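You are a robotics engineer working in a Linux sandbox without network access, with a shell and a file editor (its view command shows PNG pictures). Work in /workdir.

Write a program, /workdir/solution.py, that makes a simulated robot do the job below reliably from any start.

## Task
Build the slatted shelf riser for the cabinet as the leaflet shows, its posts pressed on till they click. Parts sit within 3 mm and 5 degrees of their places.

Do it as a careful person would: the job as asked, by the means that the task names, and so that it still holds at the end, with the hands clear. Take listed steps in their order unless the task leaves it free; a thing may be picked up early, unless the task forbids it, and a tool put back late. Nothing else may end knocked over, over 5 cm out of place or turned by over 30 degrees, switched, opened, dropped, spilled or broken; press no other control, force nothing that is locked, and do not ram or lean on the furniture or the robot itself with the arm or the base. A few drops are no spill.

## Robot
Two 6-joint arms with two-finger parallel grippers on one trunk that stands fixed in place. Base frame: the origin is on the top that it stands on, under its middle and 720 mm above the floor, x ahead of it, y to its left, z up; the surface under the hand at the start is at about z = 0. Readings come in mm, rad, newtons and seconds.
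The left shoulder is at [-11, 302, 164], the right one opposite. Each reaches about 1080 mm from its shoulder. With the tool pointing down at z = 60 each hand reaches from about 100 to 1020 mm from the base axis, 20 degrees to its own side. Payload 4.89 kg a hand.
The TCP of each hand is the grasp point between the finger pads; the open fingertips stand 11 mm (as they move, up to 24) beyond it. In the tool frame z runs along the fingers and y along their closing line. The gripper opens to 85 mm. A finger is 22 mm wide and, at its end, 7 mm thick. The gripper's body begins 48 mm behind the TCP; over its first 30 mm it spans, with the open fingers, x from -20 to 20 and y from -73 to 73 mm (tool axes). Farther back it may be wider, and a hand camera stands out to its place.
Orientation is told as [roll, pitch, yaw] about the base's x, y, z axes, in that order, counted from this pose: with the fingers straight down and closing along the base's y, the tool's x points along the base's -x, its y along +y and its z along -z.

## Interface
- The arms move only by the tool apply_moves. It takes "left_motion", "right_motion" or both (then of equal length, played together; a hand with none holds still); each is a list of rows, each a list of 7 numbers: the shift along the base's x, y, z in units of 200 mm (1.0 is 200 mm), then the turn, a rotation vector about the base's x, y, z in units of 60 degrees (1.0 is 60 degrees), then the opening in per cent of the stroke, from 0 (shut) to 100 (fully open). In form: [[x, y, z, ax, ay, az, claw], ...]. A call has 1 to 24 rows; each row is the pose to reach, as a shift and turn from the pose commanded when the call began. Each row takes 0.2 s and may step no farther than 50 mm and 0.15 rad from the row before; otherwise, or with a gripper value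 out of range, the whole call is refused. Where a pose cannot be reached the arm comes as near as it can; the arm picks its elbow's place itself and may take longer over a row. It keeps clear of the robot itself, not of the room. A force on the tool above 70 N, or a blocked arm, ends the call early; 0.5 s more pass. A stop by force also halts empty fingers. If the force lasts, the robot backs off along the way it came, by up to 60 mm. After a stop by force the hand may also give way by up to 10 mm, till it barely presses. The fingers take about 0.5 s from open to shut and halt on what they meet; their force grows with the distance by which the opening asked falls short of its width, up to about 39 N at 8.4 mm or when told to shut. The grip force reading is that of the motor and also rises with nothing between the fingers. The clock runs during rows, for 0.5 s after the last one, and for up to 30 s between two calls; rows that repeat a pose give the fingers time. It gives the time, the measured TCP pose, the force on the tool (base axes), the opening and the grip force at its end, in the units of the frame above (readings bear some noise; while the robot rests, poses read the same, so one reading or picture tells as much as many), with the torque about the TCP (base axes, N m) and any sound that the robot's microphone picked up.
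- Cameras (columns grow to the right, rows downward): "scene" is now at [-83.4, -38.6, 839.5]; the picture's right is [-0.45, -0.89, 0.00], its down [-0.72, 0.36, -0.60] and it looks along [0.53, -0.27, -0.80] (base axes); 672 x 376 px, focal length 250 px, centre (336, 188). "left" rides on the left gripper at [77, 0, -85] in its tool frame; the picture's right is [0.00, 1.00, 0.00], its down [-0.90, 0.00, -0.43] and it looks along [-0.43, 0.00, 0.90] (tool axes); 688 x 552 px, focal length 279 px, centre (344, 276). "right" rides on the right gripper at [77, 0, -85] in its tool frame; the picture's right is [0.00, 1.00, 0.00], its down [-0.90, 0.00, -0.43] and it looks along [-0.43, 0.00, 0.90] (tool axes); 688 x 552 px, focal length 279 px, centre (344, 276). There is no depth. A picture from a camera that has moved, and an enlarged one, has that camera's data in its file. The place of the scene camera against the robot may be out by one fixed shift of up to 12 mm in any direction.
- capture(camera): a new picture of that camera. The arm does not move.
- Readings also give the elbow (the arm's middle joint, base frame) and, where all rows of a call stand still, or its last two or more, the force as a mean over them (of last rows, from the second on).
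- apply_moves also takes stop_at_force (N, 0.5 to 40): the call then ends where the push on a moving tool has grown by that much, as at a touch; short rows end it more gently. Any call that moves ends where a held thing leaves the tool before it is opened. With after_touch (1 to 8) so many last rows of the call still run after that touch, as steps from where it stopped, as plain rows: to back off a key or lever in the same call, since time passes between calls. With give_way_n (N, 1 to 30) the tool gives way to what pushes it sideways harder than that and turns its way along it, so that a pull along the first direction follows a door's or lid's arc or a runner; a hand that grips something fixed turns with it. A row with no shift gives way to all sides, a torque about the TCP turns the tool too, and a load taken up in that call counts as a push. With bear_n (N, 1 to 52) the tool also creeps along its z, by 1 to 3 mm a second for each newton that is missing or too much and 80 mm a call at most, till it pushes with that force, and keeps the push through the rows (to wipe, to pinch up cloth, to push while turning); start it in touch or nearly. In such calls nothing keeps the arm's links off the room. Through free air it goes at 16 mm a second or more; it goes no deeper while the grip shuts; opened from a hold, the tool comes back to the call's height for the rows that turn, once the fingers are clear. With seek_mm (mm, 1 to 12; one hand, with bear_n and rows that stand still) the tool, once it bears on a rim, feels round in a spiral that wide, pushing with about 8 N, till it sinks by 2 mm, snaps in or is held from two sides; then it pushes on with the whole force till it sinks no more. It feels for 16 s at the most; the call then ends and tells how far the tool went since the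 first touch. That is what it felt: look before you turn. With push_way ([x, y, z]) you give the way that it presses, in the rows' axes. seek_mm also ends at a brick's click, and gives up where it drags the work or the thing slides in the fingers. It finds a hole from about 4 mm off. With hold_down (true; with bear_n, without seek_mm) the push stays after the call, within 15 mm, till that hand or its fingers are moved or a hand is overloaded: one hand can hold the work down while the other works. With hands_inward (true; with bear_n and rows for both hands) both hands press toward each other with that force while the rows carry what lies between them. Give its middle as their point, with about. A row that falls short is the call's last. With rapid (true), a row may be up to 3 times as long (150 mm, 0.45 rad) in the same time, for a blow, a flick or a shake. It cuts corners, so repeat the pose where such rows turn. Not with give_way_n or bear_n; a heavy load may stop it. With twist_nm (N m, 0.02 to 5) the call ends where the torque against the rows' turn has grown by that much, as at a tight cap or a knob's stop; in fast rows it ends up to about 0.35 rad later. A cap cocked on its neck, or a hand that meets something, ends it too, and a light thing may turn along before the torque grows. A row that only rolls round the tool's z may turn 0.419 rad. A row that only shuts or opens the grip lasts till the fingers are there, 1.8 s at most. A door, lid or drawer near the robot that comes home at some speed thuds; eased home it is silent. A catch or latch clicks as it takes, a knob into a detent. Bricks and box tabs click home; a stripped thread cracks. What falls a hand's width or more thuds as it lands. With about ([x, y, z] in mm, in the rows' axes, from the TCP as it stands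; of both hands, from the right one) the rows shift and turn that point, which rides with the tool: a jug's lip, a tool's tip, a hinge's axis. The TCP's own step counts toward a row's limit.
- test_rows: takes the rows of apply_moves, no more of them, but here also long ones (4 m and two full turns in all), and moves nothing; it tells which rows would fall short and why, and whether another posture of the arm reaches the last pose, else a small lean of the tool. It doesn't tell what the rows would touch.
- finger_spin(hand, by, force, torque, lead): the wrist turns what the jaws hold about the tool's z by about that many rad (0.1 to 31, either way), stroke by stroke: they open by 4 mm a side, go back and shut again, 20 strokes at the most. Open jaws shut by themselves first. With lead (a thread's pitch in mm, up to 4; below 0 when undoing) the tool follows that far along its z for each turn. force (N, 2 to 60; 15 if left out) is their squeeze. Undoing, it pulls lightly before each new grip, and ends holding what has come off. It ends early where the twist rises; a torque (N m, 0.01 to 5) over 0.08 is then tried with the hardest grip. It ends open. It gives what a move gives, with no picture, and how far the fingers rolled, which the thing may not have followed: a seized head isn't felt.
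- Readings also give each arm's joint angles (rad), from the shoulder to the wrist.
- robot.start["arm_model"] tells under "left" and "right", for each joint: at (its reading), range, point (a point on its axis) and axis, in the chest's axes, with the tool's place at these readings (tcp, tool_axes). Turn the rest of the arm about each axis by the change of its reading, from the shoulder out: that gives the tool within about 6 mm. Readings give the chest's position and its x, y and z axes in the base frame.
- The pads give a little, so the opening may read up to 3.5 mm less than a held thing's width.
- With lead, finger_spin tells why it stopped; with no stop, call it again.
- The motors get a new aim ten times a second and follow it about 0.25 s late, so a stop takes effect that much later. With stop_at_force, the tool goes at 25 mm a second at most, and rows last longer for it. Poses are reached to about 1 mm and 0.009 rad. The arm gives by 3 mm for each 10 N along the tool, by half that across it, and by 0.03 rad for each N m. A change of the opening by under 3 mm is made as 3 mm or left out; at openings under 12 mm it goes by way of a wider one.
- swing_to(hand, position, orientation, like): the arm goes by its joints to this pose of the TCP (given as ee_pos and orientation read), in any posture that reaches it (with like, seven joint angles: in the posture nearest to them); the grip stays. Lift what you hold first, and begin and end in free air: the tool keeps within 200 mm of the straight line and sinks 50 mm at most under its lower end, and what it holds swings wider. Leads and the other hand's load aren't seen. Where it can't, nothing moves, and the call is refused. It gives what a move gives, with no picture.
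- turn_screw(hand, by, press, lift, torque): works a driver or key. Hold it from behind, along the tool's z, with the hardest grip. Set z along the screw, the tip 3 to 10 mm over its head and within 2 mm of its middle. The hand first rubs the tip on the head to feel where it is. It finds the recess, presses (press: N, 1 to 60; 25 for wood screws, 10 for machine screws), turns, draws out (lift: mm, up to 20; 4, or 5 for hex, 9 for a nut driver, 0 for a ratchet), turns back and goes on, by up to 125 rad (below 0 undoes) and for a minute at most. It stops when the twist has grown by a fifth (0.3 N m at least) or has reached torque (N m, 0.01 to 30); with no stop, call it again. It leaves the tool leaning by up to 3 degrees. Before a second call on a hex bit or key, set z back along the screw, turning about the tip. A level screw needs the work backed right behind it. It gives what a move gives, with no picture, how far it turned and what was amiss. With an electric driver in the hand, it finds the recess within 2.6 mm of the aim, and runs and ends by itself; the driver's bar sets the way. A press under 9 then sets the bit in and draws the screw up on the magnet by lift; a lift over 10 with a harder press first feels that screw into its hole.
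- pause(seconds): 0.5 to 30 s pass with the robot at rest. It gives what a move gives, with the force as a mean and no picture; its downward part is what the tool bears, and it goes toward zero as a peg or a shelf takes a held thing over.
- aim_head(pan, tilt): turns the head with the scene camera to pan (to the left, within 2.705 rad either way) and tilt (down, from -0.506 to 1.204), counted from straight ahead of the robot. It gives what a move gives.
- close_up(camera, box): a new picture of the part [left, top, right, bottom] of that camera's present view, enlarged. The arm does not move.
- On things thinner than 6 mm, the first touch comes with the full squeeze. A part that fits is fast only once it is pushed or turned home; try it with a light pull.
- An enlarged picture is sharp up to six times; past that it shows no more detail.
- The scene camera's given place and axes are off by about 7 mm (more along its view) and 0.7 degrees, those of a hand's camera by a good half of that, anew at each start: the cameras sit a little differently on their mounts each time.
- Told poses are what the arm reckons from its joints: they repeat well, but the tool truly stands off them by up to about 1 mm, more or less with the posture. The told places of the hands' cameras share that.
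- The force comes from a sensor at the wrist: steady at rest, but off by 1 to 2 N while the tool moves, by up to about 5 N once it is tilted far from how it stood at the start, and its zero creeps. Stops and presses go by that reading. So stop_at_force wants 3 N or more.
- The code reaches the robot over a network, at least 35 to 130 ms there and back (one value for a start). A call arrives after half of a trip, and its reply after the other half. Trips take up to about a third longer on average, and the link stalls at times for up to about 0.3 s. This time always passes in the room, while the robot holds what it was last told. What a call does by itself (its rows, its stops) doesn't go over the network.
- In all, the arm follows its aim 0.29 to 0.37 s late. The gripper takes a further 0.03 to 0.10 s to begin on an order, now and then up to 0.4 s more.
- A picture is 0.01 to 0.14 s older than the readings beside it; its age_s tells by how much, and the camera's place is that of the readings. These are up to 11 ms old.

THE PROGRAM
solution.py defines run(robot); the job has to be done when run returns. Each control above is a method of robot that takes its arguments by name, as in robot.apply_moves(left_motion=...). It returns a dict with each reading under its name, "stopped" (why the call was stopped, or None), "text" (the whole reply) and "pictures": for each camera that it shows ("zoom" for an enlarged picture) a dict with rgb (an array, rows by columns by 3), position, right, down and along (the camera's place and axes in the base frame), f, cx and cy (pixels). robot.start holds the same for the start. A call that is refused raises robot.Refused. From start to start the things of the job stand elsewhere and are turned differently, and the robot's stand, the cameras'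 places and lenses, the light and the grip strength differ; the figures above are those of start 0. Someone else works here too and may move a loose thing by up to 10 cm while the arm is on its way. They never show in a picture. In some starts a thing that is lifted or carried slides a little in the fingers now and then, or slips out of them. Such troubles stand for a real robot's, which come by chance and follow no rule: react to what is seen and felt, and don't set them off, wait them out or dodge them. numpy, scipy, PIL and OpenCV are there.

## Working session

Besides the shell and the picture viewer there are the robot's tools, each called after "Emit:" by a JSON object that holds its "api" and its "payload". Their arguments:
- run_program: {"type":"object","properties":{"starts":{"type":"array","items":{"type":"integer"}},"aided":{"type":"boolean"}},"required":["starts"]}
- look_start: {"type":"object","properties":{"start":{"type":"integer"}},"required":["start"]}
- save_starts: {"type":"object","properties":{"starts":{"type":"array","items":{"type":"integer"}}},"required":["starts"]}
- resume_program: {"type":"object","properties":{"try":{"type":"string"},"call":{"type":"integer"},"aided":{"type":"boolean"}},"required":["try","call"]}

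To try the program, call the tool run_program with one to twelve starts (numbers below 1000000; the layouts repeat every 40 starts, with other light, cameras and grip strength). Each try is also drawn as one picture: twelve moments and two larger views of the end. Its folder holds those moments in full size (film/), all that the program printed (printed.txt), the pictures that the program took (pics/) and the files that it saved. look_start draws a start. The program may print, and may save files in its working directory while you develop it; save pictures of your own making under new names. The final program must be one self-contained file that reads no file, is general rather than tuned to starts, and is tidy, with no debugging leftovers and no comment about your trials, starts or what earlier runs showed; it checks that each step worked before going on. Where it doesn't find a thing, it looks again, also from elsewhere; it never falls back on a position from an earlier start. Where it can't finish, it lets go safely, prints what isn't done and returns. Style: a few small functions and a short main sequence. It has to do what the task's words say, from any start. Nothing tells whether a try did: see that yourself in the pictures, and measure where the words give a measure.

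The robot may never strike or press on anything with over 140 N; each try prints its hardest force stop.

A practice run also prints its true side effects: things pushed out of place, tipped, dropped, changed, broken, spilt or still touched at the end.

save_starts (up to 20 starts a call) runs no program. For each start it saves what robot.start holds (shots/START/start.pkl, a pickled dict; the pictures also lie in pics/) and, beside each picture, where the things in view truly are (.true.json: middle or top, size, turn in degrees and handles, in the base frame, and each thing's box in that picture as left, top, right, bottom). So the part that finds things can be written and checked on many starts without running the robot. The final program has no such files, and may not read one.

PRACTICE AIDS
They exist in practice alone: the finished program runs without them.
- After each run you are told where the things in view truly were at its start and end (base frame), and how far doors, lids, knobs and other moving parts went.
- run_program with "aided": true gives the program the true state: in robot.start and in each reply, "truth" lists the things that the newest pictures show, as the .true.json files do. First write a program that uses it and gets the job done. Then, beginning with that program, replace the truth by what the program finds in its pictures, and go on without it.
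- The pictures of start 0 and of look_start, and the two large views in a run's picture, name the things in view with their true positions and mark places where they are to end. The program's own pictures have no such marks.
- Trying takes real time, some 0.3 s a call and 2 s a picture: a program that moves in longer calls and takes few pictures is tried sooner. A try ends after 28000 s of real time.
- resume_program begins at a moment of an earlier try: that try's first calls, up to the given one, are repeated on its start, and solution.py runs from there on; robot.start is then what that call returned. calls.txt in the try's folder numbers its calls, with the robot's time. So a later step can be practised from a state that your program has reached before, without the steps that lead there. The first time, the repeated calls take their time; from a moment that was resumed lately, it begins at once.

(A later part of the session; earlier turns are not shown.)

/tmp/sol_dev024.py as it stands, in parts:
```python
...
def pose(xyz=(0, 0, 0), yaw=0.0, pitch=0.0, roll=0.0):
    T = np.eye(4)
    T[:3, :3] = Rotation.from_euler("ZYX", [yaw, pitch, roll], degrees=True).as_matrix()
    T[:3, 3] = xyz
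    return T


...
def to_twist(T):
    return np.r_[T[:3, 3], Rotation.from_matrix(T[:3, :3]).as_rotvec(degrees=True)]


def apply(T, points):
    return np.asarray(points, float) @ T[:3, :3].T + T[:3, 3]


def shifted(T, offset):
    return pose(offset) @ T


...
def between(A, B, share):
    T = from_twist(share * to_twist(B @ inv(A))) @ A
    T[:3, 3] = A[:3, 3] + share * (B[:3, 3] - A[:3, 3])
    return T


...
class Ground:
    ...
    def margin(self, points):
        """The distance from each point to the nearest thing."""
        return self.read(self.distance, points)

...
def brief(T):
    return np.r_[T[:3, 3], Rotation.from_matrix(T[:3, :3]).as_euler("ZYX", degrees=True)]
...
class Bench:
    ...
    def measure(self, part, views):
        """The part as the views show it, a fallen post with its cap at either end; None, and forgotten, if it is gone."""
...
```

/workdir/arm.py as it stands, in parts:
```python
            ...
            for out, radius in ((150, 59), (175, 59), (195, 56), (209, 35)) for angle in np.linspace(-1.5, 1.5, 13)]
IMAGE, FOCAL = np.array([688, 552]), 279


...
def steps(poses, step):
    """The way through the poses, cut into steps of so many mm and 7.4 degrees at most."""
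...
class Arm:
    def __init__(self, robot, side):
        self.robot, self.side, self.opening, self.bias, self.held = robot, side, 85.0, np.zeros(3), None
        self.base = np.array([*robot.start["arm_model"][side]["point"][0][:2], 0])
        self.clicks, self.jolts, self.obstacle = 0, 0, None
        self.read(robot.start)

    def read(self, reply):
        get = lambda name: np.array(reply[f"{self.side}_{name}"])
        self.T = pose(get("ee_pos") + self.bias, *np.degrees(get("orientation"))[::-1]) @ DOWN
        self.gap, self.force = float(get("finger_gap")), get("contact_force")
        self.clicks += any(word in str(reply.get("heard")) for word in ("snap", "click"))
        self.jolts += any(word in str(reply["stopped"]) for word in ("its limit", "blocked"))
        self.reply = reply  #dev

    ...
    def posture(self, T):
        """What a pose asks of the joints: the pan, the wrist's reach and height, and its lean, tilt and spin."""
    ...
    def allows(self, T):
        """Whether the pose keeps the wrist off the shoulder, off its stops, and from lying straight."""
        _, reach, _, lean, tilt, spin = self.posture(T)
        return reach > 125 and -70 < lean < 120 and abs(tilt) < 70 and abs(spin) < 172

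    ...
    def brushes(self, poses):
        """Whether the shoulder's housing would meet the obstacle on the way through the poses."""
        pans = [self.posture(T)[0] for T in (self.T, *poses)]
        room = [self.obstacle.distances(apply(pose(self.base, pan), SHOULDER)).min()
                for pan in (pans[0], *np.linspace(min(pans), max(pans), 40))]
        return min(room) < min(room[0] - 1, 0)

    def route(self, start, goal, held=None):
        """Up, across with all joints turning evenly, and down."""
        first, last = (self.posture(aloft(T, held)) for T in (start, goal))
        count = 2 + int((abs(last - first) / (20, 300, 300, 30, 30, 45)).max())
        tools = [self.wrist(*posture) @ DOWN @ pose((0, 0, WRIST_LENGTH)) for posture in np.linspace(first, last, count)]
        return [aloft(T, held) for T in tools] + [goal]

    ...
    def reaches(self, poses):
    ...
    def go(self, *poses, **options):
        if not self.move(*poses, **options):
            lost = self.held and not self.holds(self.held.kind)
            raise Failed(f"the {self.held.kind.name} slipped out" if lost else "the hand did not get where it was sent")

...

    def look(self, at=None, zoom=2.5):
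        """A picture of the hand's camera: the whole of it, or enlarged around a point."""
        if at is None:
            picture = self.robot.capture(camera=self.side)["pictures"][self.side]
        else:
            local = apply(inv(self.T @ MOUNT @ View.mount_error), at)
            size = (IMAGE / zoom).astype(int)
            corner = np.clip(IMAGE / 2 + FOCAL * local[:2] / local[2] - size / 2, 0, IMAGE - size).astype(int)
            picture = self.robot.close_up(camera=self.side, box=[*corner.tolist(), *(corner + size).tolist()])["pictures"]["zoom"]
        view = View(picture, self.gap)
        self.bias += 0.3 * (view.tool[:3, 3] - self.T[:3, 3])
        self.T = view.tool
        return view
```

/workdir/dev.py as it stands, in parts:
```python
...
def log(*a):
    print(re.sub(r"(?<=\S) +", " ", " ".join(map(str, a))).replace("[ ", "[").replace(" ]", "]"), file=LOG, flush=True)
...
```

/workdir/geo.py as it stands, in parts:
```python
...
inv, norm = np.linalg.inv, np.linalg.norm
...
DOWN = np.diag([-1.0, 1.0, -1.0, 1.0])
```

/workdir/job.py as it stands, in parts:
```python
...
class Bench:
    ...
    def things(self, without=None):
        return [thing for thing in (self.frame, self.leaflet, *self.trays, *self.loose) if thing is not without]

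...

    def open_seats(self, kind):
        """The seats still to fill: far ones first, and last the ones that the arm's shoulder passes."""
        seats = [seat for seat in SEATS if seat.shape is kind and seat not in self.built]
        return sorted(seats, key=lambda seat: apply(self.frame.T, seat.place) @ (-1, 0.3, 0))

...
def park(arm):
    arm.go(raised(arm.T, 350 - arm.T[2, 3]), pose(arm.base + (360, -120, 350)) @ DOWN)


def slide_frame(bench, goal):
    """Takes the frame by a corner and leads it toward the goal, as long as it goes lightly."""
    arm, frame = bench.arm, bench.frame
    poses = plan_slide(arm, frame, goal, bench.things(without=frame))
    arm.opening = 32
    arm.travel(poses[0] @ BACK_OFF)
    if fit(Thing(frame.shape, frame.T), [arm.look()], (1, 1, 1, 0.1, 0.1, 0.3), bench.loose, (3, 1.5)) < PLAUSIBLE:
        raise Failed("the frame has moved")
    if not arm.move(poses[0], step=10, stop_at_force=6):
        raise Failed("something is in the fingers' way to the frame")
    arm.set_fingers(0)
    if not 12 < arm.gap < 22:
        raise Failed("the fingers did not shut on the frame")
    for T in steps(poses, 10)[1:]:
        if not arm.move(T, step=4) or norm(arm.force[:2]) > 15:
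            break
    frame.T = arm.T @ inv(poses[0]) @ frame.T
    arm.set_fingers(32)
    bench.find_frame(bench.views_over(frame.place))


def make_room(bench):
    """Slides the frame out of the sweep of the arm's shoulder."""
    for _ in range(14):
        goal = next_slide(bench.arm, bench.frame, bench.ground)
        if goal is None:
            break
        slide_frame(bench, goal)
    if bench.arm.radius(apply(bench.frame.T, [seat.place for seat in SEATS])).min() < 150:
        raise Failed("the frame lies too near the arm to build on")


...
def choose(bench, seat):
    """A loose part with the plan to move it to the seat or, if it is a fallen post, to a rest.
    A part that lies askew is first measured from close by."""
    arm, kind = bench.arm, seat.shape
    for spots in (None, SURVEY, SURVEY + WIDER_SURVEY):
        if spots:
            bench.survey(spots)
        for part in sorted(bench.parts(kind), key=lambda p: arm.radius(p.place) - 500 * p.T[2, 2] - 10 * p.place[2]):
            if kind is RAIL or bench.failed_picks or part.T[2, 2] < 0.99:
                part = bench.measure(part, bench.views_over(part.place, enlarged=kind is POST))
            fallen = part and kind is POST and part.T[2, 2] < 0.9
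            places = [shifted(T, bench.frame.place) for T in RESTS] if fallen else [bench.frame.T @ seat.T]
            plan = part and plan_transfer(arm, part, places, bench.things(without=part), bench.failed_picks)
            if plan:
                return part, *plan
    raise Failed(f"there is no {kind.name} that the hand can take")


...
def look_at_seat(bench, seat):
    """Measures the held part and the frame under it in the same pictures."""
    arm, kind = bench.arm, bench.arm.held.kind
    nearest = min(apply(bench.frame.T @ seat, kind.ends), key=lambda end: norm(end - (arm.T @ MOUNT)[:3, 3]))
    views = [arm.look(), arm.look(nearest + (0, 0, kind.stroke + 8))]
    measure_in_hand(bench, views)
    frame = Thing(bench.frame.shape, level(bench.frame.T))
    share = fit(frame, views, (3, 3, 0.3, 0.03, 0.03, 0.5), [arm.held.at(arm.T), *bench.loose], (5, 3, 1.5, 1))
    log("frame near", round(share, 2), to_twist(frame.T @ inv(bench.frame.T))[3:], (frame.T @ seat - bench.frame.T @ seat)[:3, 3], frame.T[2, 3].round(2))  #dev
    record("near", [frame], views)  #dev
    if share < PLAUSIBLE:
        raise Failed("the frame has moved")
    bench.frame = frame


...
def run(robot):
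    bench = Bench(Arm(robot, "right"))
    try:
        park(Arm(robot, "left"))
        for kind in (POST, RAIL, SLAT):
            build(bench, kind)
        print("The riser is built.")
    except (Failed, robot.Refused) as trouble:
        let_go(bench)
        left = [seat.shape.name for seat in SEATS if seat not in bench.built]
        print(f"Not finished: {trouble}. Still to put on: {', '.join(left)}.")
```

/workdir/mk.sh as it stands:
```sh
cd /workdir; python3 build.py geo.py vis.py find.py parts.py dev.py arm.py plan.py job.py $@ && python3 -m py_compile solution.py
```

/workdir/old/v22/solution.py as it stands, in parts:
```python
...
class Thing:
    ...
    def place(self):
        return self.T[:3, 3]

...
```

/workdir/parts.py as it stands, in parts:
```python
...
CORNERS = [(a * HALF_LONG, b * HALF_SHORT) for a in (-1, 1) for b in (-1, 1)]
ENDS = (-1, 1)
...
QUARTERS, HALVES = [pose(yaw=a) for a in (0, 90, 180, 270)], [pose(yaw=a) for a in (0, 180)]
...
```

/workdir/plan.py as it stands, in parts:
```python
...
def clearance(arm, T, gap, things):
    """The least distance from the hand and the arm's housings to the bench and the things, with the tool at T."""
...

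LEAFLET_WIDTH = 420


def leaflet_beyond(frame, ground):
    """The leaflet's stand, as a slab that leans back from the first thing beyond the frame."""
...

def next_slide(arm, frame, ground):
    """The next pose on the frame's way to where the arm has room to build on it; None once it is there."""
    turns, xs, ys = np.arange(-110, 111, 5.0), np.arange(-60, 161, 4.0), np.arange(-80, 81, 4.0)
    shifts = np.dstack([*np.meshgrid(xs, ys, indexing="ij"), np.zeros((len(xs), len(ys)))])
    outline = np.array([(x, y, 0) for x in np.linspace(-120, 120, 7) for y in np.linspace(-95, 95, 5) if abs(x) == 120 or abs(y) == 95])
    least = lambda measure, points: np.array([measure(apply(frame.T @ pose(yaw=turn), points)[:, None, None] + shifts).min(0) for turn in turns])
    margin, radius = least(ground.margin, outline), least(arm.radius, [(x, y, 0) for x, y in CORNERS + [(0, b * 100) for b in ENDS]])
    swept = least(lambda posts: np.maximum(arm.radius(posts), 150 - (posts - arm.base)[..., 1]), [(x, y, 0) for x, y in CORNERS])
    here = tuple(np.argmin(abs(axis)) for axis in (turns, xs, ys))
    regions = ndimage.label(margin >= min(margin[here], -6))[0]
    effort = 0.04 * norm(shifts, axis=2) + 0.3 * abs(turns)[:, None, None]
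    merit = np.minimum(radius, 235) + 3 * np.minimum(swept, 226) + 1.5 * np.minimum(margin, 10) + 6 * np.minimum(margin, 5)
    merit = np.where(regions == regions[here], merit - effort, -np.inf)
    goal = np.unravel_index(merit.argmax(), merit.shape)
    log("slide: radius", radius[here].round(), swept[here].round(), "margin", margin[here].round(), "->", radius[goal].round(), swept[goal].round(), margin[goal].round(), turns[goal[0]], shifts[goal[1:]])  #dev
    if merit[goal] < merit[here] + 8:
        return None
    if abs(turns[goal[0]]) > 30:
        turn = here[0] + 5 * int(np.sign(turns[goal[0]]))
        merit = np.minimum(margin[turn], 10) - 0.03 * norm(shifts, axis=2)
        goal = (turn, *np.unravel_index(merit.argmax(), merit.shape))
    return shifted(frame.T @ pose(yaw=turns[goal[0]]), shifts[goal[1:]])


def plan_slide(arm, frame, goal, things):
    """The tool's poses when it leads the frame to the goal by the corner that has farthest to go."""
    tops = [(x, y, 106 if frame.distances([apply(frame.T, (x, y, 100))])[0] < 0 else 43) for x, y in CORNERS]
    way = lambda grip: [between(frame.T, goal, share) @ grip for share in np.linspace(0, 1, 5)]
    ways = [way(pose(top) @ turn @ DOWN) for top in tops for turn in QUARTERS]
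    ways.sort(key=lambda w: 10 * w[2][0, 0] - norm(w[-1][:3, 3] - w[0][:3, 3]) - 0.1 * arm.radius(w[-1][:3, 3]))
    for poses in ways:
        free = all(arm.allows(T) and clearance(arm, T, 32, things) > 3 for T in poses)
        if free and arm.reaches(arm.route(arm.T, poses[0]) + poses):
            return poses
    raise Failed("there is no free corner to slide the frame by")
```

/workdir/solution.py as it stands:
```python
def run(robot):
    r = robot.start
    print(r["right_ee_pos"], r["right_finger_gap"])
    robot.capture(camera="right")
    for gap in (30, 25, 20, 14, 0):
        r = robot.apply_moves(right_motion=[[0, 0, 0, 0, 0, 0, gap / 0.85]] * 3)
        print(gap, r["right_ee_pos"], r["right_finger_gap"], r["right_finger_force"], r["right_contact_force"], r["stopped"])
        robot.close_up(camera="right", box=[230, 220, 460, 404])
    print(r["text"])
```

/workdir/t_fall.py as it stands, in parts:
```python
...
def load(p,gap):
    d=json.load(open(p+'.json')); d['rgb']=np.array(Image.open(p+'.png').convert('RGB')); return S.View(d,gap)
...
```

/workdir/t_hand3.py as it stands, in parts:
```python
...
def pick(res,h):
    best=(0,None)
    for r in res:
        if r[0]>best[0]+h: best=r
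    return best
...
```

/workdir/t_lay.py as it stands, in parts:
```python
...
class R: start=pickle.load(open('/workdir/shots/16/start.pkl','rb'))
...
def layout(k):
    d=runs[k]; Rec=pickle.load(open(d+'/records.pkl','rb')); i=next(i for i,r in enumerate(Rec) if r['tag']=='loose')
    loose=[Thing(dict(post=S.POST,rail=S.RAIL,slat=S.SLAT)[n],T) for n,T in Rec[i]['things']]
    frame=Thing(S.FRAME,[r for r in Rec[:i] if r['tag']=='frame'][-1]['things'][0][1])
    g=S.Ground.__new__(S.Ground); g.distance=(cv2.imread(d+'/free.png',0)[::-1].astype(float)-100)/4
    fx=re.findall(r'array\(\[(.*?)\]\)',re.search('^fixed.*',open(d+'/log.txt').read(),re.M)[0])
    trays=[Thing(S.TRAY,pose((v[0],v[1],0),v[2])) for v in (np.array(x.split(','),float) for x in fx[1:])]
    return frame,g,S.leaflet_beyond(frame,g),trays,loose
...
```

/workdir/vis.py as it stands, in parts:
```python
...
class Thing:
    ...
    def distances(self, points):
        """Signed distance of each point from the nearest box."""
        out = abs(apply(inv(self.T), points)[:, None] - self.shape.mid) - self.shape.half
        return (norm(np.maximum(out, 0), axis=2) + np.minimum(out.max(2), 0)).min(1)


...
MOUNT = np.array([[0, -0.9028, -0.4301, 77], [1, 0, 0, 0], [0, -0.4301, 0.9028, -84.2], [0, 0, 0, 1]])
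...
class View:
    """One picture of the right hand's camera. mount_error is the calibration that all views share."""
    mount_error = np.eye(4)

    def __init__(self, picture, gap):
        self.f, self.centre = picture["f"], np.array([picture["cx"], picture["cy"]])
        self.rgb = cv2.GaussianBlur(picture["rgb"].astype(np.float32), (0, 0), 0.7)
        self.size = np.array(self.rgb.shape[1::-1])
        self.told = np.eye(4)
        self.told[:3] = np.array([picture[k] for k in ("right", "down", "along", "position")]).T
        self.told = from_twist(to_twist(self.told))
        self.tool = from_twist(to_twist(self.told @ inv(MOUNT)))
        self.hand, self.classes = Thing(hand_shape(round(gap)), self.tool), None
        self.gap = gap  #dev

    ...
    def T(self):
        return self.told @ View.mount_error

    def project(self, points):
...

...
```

View /tmp/o.png

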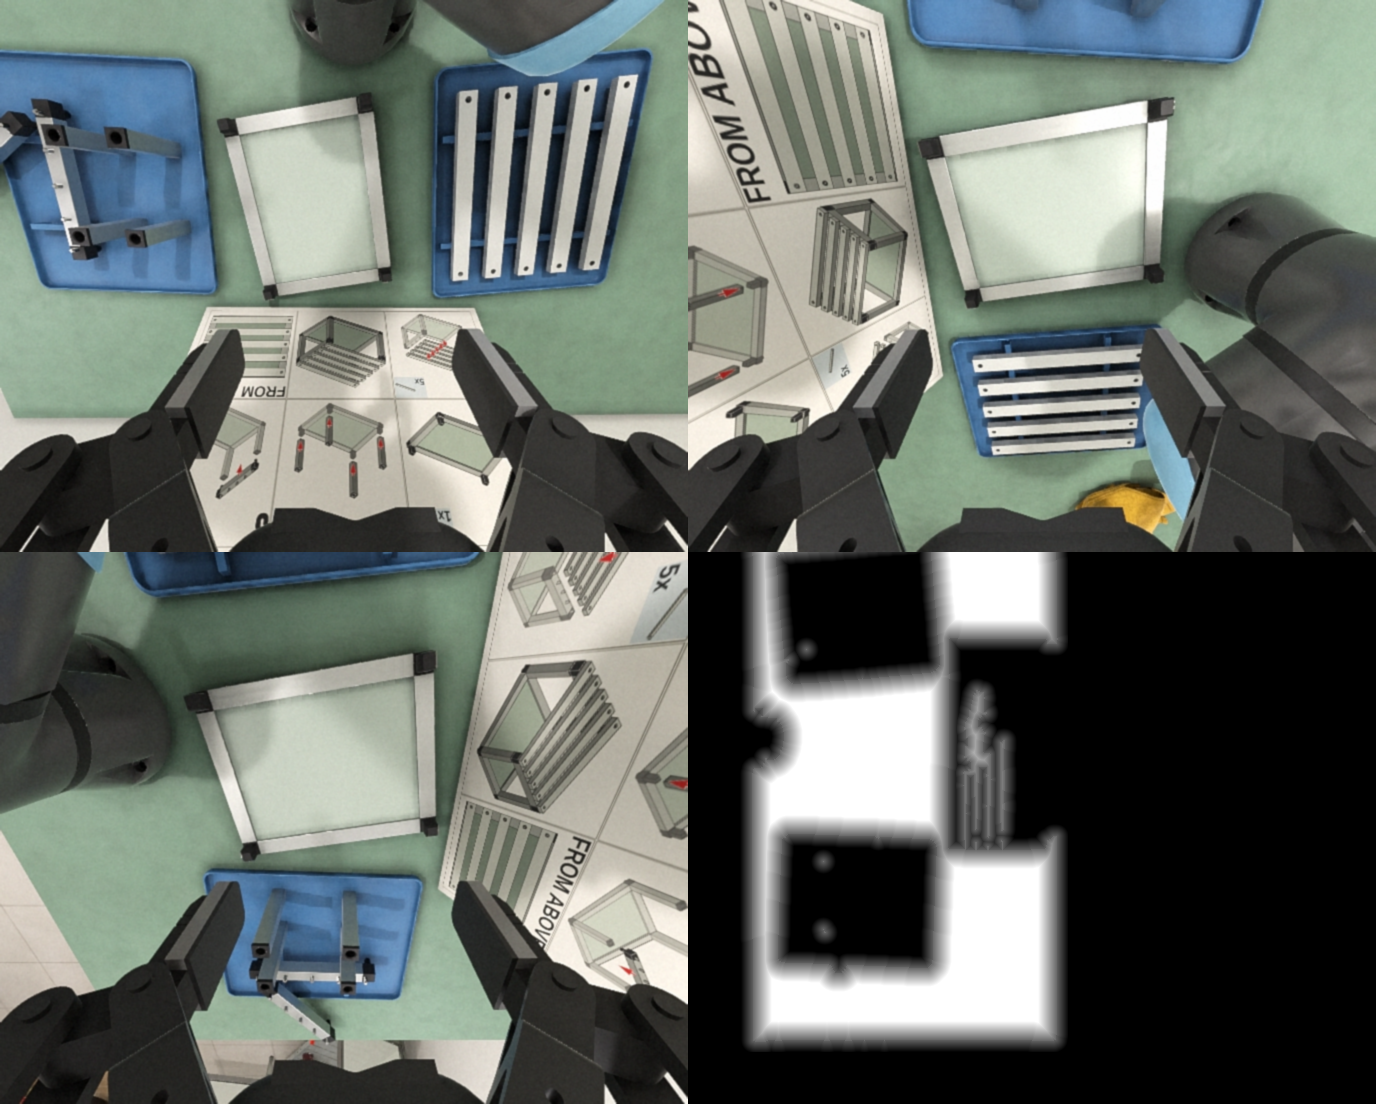

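```bash
cd /workdir && python3 - <<'EOF'
import re
def sub(path, old, new):
    s=open(path).read(); assert s.count(old)==1,(path,old,s.count(old)); open(path,'w').write(s.replace(old,new))
# camera mount from the readings
sub('vis.py','''    """One picture of the right hand's camera. mount_error is the calibration that all views share."""
    mount_error = np.eye(4)
''','''    """One picture of the right hand's camera. All views share its told place on the tool, and the error of that."""
    mount, mount_error = MOUNT, np.eye(4)
''')
sub('vis.py','self.told @ inv(MOUNT)','self.told @ inv(View.mount)')
sub('arm.py','IMAGE, FOCAL = np.array([688, 552]), 279\n','FOOT_RADIUS = 95\n')
sub('arm.py','self.clicks, self.jolts, self.obstacle = 0, 0, None','self.clicks, self.jolts, self.obstacle, self.lens = 0, 0, None, None')
sub('arm.py','''    def look(self, at=None, zoom=2.5):
        """A picture of the hand's camera: the whole of it, or enlarged around a point."""
        if at is None:
            picture = self.robot.capture(camera=self.side)["pictures"][self.side]
        else:
            local = apply(inv(self.T @ MOUNT @ View.mount_error), at)
            size = (IMAGE / zoom).astype(int)
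            corner = np.clip(IMAGE / 2 + FOCAL * local[:2] / local[2] - size / 2, 0, IMAGE - size).astype(int)
            picture = self.robot.close_up(camera=self.side, box=[*corner.tolist(), *(corner + size).tolist()])["pictures"]["zoom"]
        view = View(picture, self.gap)
''','''    def capture(self):
        return View(self.robot.capture(camera=self.side)["pictures"][self.side], self.gap)

    def close_up(self, at, zoom=2.5):
        self.lens.told = self.T @ View.mount
        size = (self.lens.size / zoom).astype(int)
        corner = np.clip(self.lens.project(at)[0] - size / 2, 0, self.lens.size - size).astype(int)
        reply = self.robot.close_up(camera=self.side, box=[*corner.tolist(), *(corner + size).tolist()])
        return View(reply["pictures"]["zoom"], self.gap)

    def learn_camera(self):
        """Notes the camera's lens, and its place on the tool where that is not the usual one."""
        self.lens = self.capture()
        if norm(to_twist(inv(self.T) @ self.lens.tool)) > 2.5:
            View.mount = inv(self.T) @ self.lens.told
        log("told mount", View.mount[:3, 3])  #dev

    def look(self, at=None):
        """A picture of the hand's camera, whole or enlarged around a point, which also sets the tool's pose right."""
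        view = self.capture() if at is None else self.close_up(at)
''')
sub('job.py','(arm.T @ MOUNT)','(arm.T @ View.mount)')
sub('job.py','''        park(Arm(robot, "left"))
''','''        bench.arm.learn_camera()
        park(Arm(robot, "left"))
''')
# the slide
sub('plan.py','''    margin, radius = least(ground.margin, outline), least(arm.radius, [(x, y, 0) for x, y in CORNERS + [(0, b * 100) for b in ENDS]])
''','''    margin = least(lambda points: np.minimum(ground.margin(points), arm.radius(points) - FOOT_RADIUS), outline)
    radius = least(arm.radius, [(x, y, 0) for x, y in CORNERS + [(0, b * 100) for b in ENDS]])
''')
s=open('plan.py').read()
s=s[:s.index('def plan_slide')]+'''def plan_slide(arm, frame, goal, things):
    """The tool's poses when it leads the frame to the goal, or else part of the way, by the corner that has farthest to go."""
    tops = [(x, y, 106 if frame.distances([apply(frame.T, (x, y, 100))])[0] < 0 else 43) for x, y in CORNERS]
    for part in (1, 0.6, 0.3):
        stages = [between(frame.T, goal, share) for share in np.linspace(0, part, 5)]
        ways = [[T @ pose(top) @ turn @ DOWN for T in stages] for top in tops for turn in QUARTERS]
        ways.sort(key=lambda w: 10 * w[2][0, 0] - norm(w[-1][:3, 3] - w[0][:3, 3]) - 0.1 * arm.radius(w[-1][:3, 3]))
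        for poses in ways:
            free = all(arm.allows(T) and clearance(arm, T, 32, things) > 3 for T in poses)
            if free and arm.reaches(arm.route(arm.T, poses[0]) + poses):
                log("slide by", part, brief(poses[0] @ DOWN).round(), brief(poses[-1] @ DOWN).round())  #dev
                return poses
    return None
'''
open('plan.py','w').write(s)
sub('job.py','''def slide_frame(bench, goal):
    """Takes the frame by a corner and leads it toward the goal, as long as it goes lightly."""
    arm, frame = bench.arm, bench.frame
    poses = plan_slide(arm, frame, goal, bench.things(without=frame))
''','''def slide_frame(bench, poses):
    """Takes the frame by a corner and leads it through the tool's poses, as long as it goes lightly."""
    arm, frame = bench.arm, bench.frame
''')
sub('job.py','''        if goal is None:
            break
        slide_frame(bench, goal)
''','''        poses = goal is not None and plan_slide(bench.arm, bench.frame, goal, bench.things(without=bench.frame))
        if not poses:
            break
        slide_frame(bench, poses)
''')
EOF
cat > t_sl.py <<'EOF'
from t_lay import *
def slide(k,lag,rng,verbose):
    frame,g,leaf,trays,loose=layout(k)
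    arm=S.Arm(R(),'right'); arm.obstacle=frame; arm.T=pose((340,-430,320))@S.DOWN
    arm.reaches=lambda path: not arm.brushes(path) and all(arm.posture(T)[1]>(175 if T[2,3]<100 else 150) for T in path)
    outline = np.array([(x, y, 0) for x in np.linspace(-120, 120, 13) for y in np.linspace(-95, 95, 11) if abs(x) == 120 or abs(y) == 95])
    out=[]
    for n in range(14):
        goal=S.next_slide(arm,frame,g)
        poses=goal is not None and S.plan_slide(arm,frame,goal,[leaf,*trays,*loose])
        if not poses: out.append('done' if goal is None else 'NOCORNER'); break
        Ts=[T@inv(poses[0])@frame.T for T in S.steps(poses,5)]
        m=min(g.margin(apply(T,outline)).min() for T in Ts); f=min(arm.radius(apply(T,outline)).min()-95 for T in Ts)
        frame.T=S.shifted(Ts[-1]@pose(yaw=rng.normal()*lag/3),[*rng.normal(size=2)*lag*(n<2),0])
        out.append(f"{S.brief(frame.T)[[0,1,3]].round().astype(int)}m{m:.0f}f{f:.0f}d{np.linalg.norm(poses[-1][:3,3]-poses[0][:3,3]):.0f}")
    P=apply(frame.T,[(x,y,0) for x,y in S.CORNERS])
    return f"{k} r{np.sort(arm.radius(P))[:2].round()} "+' '.join(out)
for k in [int(a) for a in sys.argv[2:]] or sorted(runs):
    print(slide(k,float(sys.argv[1]),np.random.default_rng(k),False),flush=True)
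EOF
sh mk.sh; python3 t_sl.py 0
```

```text
0 r[240. 285.] [ 379 -474   90]m8f41d91 done
1 r[226. 228.] [ 380 -440  177]m11f60d58 done
2 r[232. 233.] [ 386 -410 -178]m9f82d85 done
3 r[257. 288.] [ 393 -455   91]m23f86d56 done
4 r[257. 289.] [ 392 -461   90]m10f88d66 done
5 r[236. 245.] [ 395 -435    0]m11f64d68 done
6 r[230. 286.] [ 375 -459   95]m8f42d74 done
7 r[176. 227.] [ 312 -418   91]m8f-13d85 [ 312 -390   86]m7f60d23 done
8 r[260. 285.] [ 393 -451   90]m39f92d52 done
9 r[252. 293.] [ 392 -457   92]m21f80d60 done
10 r[252. 285.] [ 387 -461   90]m10f90d49 done
11 r[234. 300.] [ 386 -570  172]m8f76d62 done
12 r[232. 302.] [ 376 -505   90]m9f90d36 done
13 r[227. 257.] [ 359 -454   90]m6f41d68 done
14 r[235. 336.] [ 380 -550   90]m34f90d40 done
16 r[243. 299.] [ 381 -505   87]m21f91d45 done
17 r[263. 283.] [ 394 -395   90]m19f88d56 done
18 r[227. 258.] [ 306 -468   34]m2f2d59 [ 302 -464   59]m1f5d65 [ 358 -460   89]m6f40d25 done
19 r[235. 238.] [ 385 -482  169]m15f70d54 done
20 r[259. 287.] [ 393 -455   90]m30f91d52 done
21 r[233. 248.] [ 393 -458   -3]m11f108d15 done
22 r[260. 285.] [ 392 -462   88]m19f83d62 done
23 r[274. 275.] [ 396 -451   85]m23f91d56 done
24 r[237. 313.] [ 384 -507   91]m23f88d44 done
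25 r[236. 336.] [ 380 -549   90]m28f91d40 done
26 r[242. 301.] [ 391 -449   97]m28f75d60 done
27 r[216. 225.] [ 336 -408   91]m8f38d63 done
28 r[263. 283.] [ 394 -449   89]m20f89d56 done
29 r[253. 292.] [ 391 -462   91]m22f81d61 done
30 r[256. 289.] [ 393 -454   91]m18f82d62 done
31 r[243. 300.] [ 390 -462   95]m10f80d57 done
32 r[256. 288.] [ 392 -459   90]m29f86d56 done
33 r[256. 285.] done
34 r[255. 290.] [ 391 -463   90]m21f90d53 done
35 r[259. 287.] [ 393 -456   90]m8f91d52 done
36 r[230. 230.] [ 384 -430   -2]m11f84d43 done
37 r[239. 303.] [ 388 -470   95]m11f90d64 done
39 r[226. 260.] [ 360 -391   88]m6f32d89 done
```

```bash
cd /workdir && for r in 024_start87 018_start47 013_start7; do grep -E "^frame |^slide" runs/$r/log.txt | head -7; echo; done; python3 - <<'EOF'
import pickle
for k in (7,18,98,16):
    s=pickle.load(open(f'/workdir/shots/{k}/start.pkl','rb'))
    print(k,s['arm_model']['right']['point'][0], s['chest position'])
EOF
grep "riser frame" /tmp/sum.txt | head -3; sed -n '1,12p' /tmp/sum.txt | cut -c1-200
```

```text
frame 0.73 [238.83 -401.27 -0. 94.4 -0.01 -0.]
frame 0.79 [235.42 -400.92 0. 94.52 0.01 -0.01]
frame 0.75 [235.42 -400.79 -0.13 94.42 0. 0.]
slide: radius 77.0 147.0 margin 9.0 -> 160.0 224.0 9.0 -5.0 [80. 16. 0.]
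frame 0.75 [313.07 -384.03 0.11 88.78 -0. -0.]
slide: radius 158.0 223.0 margin 11.0 -> 161.0 226.0 6.0 0.0 [4. -4. 0.]
frame near 0.8 [-0. 0. -0.05] [0.03 -0.16 -0.4] -0.29

frame 0.73 [232.76 -402.62 0.03 94.45 0. -0.]
frame 0.79 [235.21 -398.5 0.03 94.32 -0. -0.01]
frame 0.75 [235.11 -398.73 0.24 94.44 -0.01 -0.01]
slide: radius 77.0 margin 8.0 -> 161.0 9.0 -5.0 [80. 20. 0.]
frame 0.76 [312.91 -377.83 0.47 88.8 -0. -0.]
slide: radius 159.0 margin 10.0 -> 163.0 8.0 0.0 [4. 0. 0.]
frame near 0.77 [0. 0. -0.07] [0.33 0.13 -0.5] -0.01

frame 0.74 [237.98 -400.3 0.01 94.47 0. 0.]
frame 0.82 [237.22 -399.81 0. 94.27 0.01 -0.02]
frame 0.82 [237.22 -399.8 0. 94.27 0.01 -0.02]
slide: radius 79.0 margin 7.0 -> 163.0 9.0 -5.0 [80. 20. 0.]
frame 0.71 [242.61 -397.63 -0.21 93.51 0. -0.01]
slide: radius 84.0 margin 13.0 -> 165.0 7.0 -5.0 [76. 20. 0.]
frame 0.16 [315.17 -380.83 -0.06 89.48 0. 0.]

7 [60.0, -420.0, 0.0] [0.0, -0.1, 164.0]
18 [60.0, -420.0, 0.0] [-0.0, 0.1, 164.1]
98 [60.0, -420.0, 0.0] [-0.0, -0.1, 163.8]
16 [60.0, -420.0, 0.0] [-0.1, -0.1, 163.9]
    0 riser frame 1 [(290, -450, 19, -90, 0)] {(240, 190, 37)}
    1 riser frame 1 [(332, -472, 19, -3, 0)] {(240, 190, 37)}
    2 riser frame 1 [(356, -463, 19, -8, 0)] {(240, 190, 37)}
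== 0 L [559.3, -38.7, 305.2] R [207.6, -914.2, 249.8] head [-0.466, 0.932] [-83. -39. 840.] [60.0, -420.0, 0.0] [60.0, 420.0, 0.0]
    0 corner post 4 [(222, -648, 54, -87, 0), (225, -708, 54, -87, 0), (322, -643, 54, -87, 0), (325, -702, 54, -87, 0)] {(19, 19, 100)}
    0 leaflet 1 [(580, -411, 133, -91, 0)] {(420, 193, 265)}
    0 parts tray 2 [(277, -735, 11, -87, 0), (266, -156, 7, -90, 0)] {(260, 300, 22), (260, 300, 14)}
    0 riser frame 1 [(290, -450, 19, -90, 0)] {(240, 190, 37)}
    0 side rail 2 [(333, -755, 29, 98, 0), (286, -889, 25, 54, 4)] {(19, 190, 43)}
    0 slat 5 [(266, -62, 19, 0, 0), (266, -109, 19, 0, 0), (266, -156, 19, 0, 0), (266, -203, 19, 0, 0), (266, -250, 19, 0, 0)] {(240, 22, 10)}
== 1 L [467.4, -84.1, 307.3] R [207.8, -914.9, 313.3] head None [-761.   78.  935.] [60.0, -420.0, 0.0] [60.0, 420.0, 0.0]
    1 corner post 4 [(290, -640, 54, -90, 0), (290, -700, 54, -90, 0), (390, -640, 54, -90, 0), (390, -700, 54, -90, 0)] {(19, 19, 100)}
    1 parts tray 2 [(304, -188, 7, -94, 0), (340, -730, 11, -90, 0)] {(260, 300, 22), (260, 300, 14)}
    1 riser frame 1 [(332, -472, 19, -3, 0)] {(240, 190, 37)}
    1 side rail 2 [(259, -768, 27, -92, 4), (387, -866, 24, -131, 1)] {(19, 190, 43)}
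```

```bash
cd /workdir && python3 - <<'EOF'
def sub(path, old, new):
    s=open(path).read(); assert s.count(old)==1,(path,old,s.count(old)); open(path,'w').write(s.replace(old,new))
s=open('plan.py').read()
a=s.index('def next_slide'); b=s.index('def plan_slide')
s=s[:a]+'''def next_slide(arm, frame, ground):
    """The next pose on the frame's way to where the arm has room to build on it; None once it is there.
    It should end far from the arm, with no post where the shoulder's housing sweeps, and touch nothing on its way."""
    turns, xs, ys = np.arange(-110, 111, 5.0), np.arange(-60, 161, 4.0), np.arange(-80, 81, 4.0)
    shifts = np.dstack([*np.meshgrid(xs, ys, indexing="ij"), np.zeros((len(xs), len(ys)))])
    corners = [(x, y, 0) for x, y in CORNERS]

    def least(measure, points):
        return np.array([measure(apply(frame.T @ pose(yaw=turn), points)[:, None, None] + shifts).min(0) for turn in turns])

    margin = np.minimum(least(ground.margin, OUTLINE), least(arm.radius, corners) - FOOT_ROOM)
    radius = least(arm.radius, corners + [(0, b * 100, 0) for b in ENDS])
    swept = least(lambda posts: np.maximum(arm.radius(posts), 150 - (posts - arm.base)[..., 1]), corners)
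    here = tuple(np.argmin(abs(axis)) for axis in (turns, xs, ys))
    regions = ndimage.label(margin >= min(margin[here], -6))[0]
    effort = 0.04 * norm(shifts, axis=2) + 0.3 * abs(turns)[:, None, None]
    merit = np.minimum(radius, 235) + 3 * np.minimum(swept, 226) + 1.5 * np.minimum(margin, 10) + 6 * np.minimum(margin, 5)
    merit = np.where(regions == regions[here], merit - effort, -np.inf)
    goal = np.unravel_index(merit.argmax(), merit.shape)
    log("slide: radius", radius[here].round(), swept[here].round(), "margin", margin[here].round(), "->", radius[goal].round(), swept[goal].round(), margin[goal].round(), turns[goal[0]], shifts[goal[1:]])  #dev
    if merit[goal] < merit[here] + 8:
        return None
    if abs(turns[goal[0]]) > 25:
        turn = here[0] + 4 * int(np.sign(turns[goal[0]]))
        merit = np.minimum(margin[turn], 10) - 0.03 * norm(shifts, axis=2)
        goal = (turn, *np.unravel_index(merit.argmax(), merit.shape))
    return shifted(frame.T @ pose(yaw=turns[goal[0]]), shifts[goal[1:]])


'''+s[b:]
s=s.replace('''LEAFLET_WIDTH = 420
''','''LEAFLET_WIDTH = 420
FOOT_ROOM = 108  # the least distance of the frame's spigots from the axis of the arm's foot
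OUTLINE = [(x, y, 0) for x in np.linspace(-120, 120, 7) for y in np.linspace(-95, 95, 5) if abs(x) == 120 or abs(y) == 95]
''')
open('plan.py','w').write(s)
sub('arm.py','FOOT_RADIUS = 95\n','')
sub('t_sl.py','f=min(arm.radius(apply(T,outline)).min()-95 for T in Ts)','f=min(arm.radius(apply(T,[(x,y,0) for x,y in S.CORNERS])).min()-108 for T in Ts)')
EOF
sh mk.sh; python3 t_sl.py 0 7 18 0 1 27 13 39 11 19; python3 t_sl.py 5 7 18 27 13 39; python3 t_sl.py 9 7 18 27
```

```text
7 r[184. 225.] [ 315 -385   89]m8f31d90 done
18 r[227. 258.] [ 306 -472   29]m3f3d45 [ 306 -460   49]m1f4d53 [ 306 -464   69]m4f20d49 [ 358 -460   89]m7f64d20 done
0 r[240. 285.] [ 379 -474   90]m8f58d91 done
1 r[226. 228.] [ 380 -440  177]m11f63d58 done
27 r[216. 225.] [ 336 -408   91]m8f46d63 done
13 r[227. 257.] [ 359 -454   90]m6f58d68 done
39 r[226. 260.] [ 360 -391   88]m6f46d89 done
11 r[234. 300.] [ 386 -570  172]m8f73d62 done
19 r[235. 238.] [ 385 -482  169]m15f69d54 done
7 r[186. 226.] [ 317 -386   89]m8f31d90 done
18 r[225. 250.] [ 301 -468   28]m3f3d45 [ 315 -456   46]m6f-2d47 [ 315 -464   66]m-6f22d50 [ 355 -440   96]m8f63d70 [ 355 -440   91]m-3f107d12 done
27 r[216. 225.] [ 340 -404   93]m8f46d63 [ 336 -413   86]m-3f99d16 [ 336 -409   91]m-1f99d15 done
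13 r[225. 256.] [ 343 -449   93]m6f58d68 [ 362 -427   93]m7f99d23 [ 354 -423   96]m-0f119d9 [ 358 -443   92]m3f112d30 done
39 r[228. 261.] [ 362 -390   89]m6f46d89 done
7 r[188. 226.] [ 318 -387   89]m8f31d90 done
18 r[227. 256.] [ 296 -466   28]m3f3d45 [ 318 -453   44]m6f-7d46 [ 286 -465   63]m-10f21d19 [ 354 -453   97]m7f37d67 [ 350 -453   88]m-5f99d21 [ 354 -453   90]m9f115d4 [ 358 -453   90]m7f115d4 done
27 r[204. 228.] [ 343 -400   94]m8f46d63 [ 347 -409   86]m-9f108d5 [ 331 -417   86]m-11f97d18 done
```

```bash
cd /workdir && python3 - <<'EOF'
def sub(path, old, new):
    s=open(path).read(); assert s.count(old)==1,(path,old,s.count(old)); open(path,'w').write(s.replace(old,new))
sub('job.py','''    def open_seats(self, kind):
''','''    def awkwardness(self, part):
        """Low for a part that is near, upright and on top, and that the hand has not yet missed."""
        missed = sum(part.distances([pick[:3, 3]])[0] < 25 for pick in self.failed_picks)
        return self.arm.radius(part.place) - 500 * part.T[2, 2] - 10 * part.place[2] + 100 * missed

    def open_seats(self, kind):
''')
sub('job.py','key=lambda p: arm.radius(p.place) - 500 * p.T[2, 2] - 10 * p.place[2]):','key=bench.awkwardness):')
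EOF
sh mk.sh; python3 -m py_compile solution.py; cat hook.py
```

```text
_take, COUNT = take, {}
def take(bench, part, grip, opening):
    _take(bench, part, grip, opening)
    arm, kind = bench.arm, part.shape
    rng = np.random.default_rng(int(abs(arm.robot.start["left_ee_pos"][0]) * 10) + len(kind.name) + len(kind.boxes))
    COUNT[kind] = COUNT.get(kind, 0) + 1
    which = rng.integers(1, 5) if kind is POST else rng.integers(1, 3)
    if kind is not SLAT and COUNT[kind] == which:
        a = rng.uniform(0, 2 * np.pi)
        goal = shifted(arm.T, (8 * np.cos(a), 8 * np.sin(a), rng.uniform(5, 40))) @ pose(pitch=rng.uniform(-10, 10), roll=rng.uniform(-6, 6))
        arm.go(goal)
        log("DROP", kind.name, brief(arm.held.at(arm.T).T))
        arm.set_fingers(kind.width + 12)
        arm.go(raised(arm.T, 30))
        arm.set_fingers(0)
        raise Failed("dropped on purpose")
_build = build
def build(bench, kind):
    if kind is POST:
        _build(bench, kind)
```

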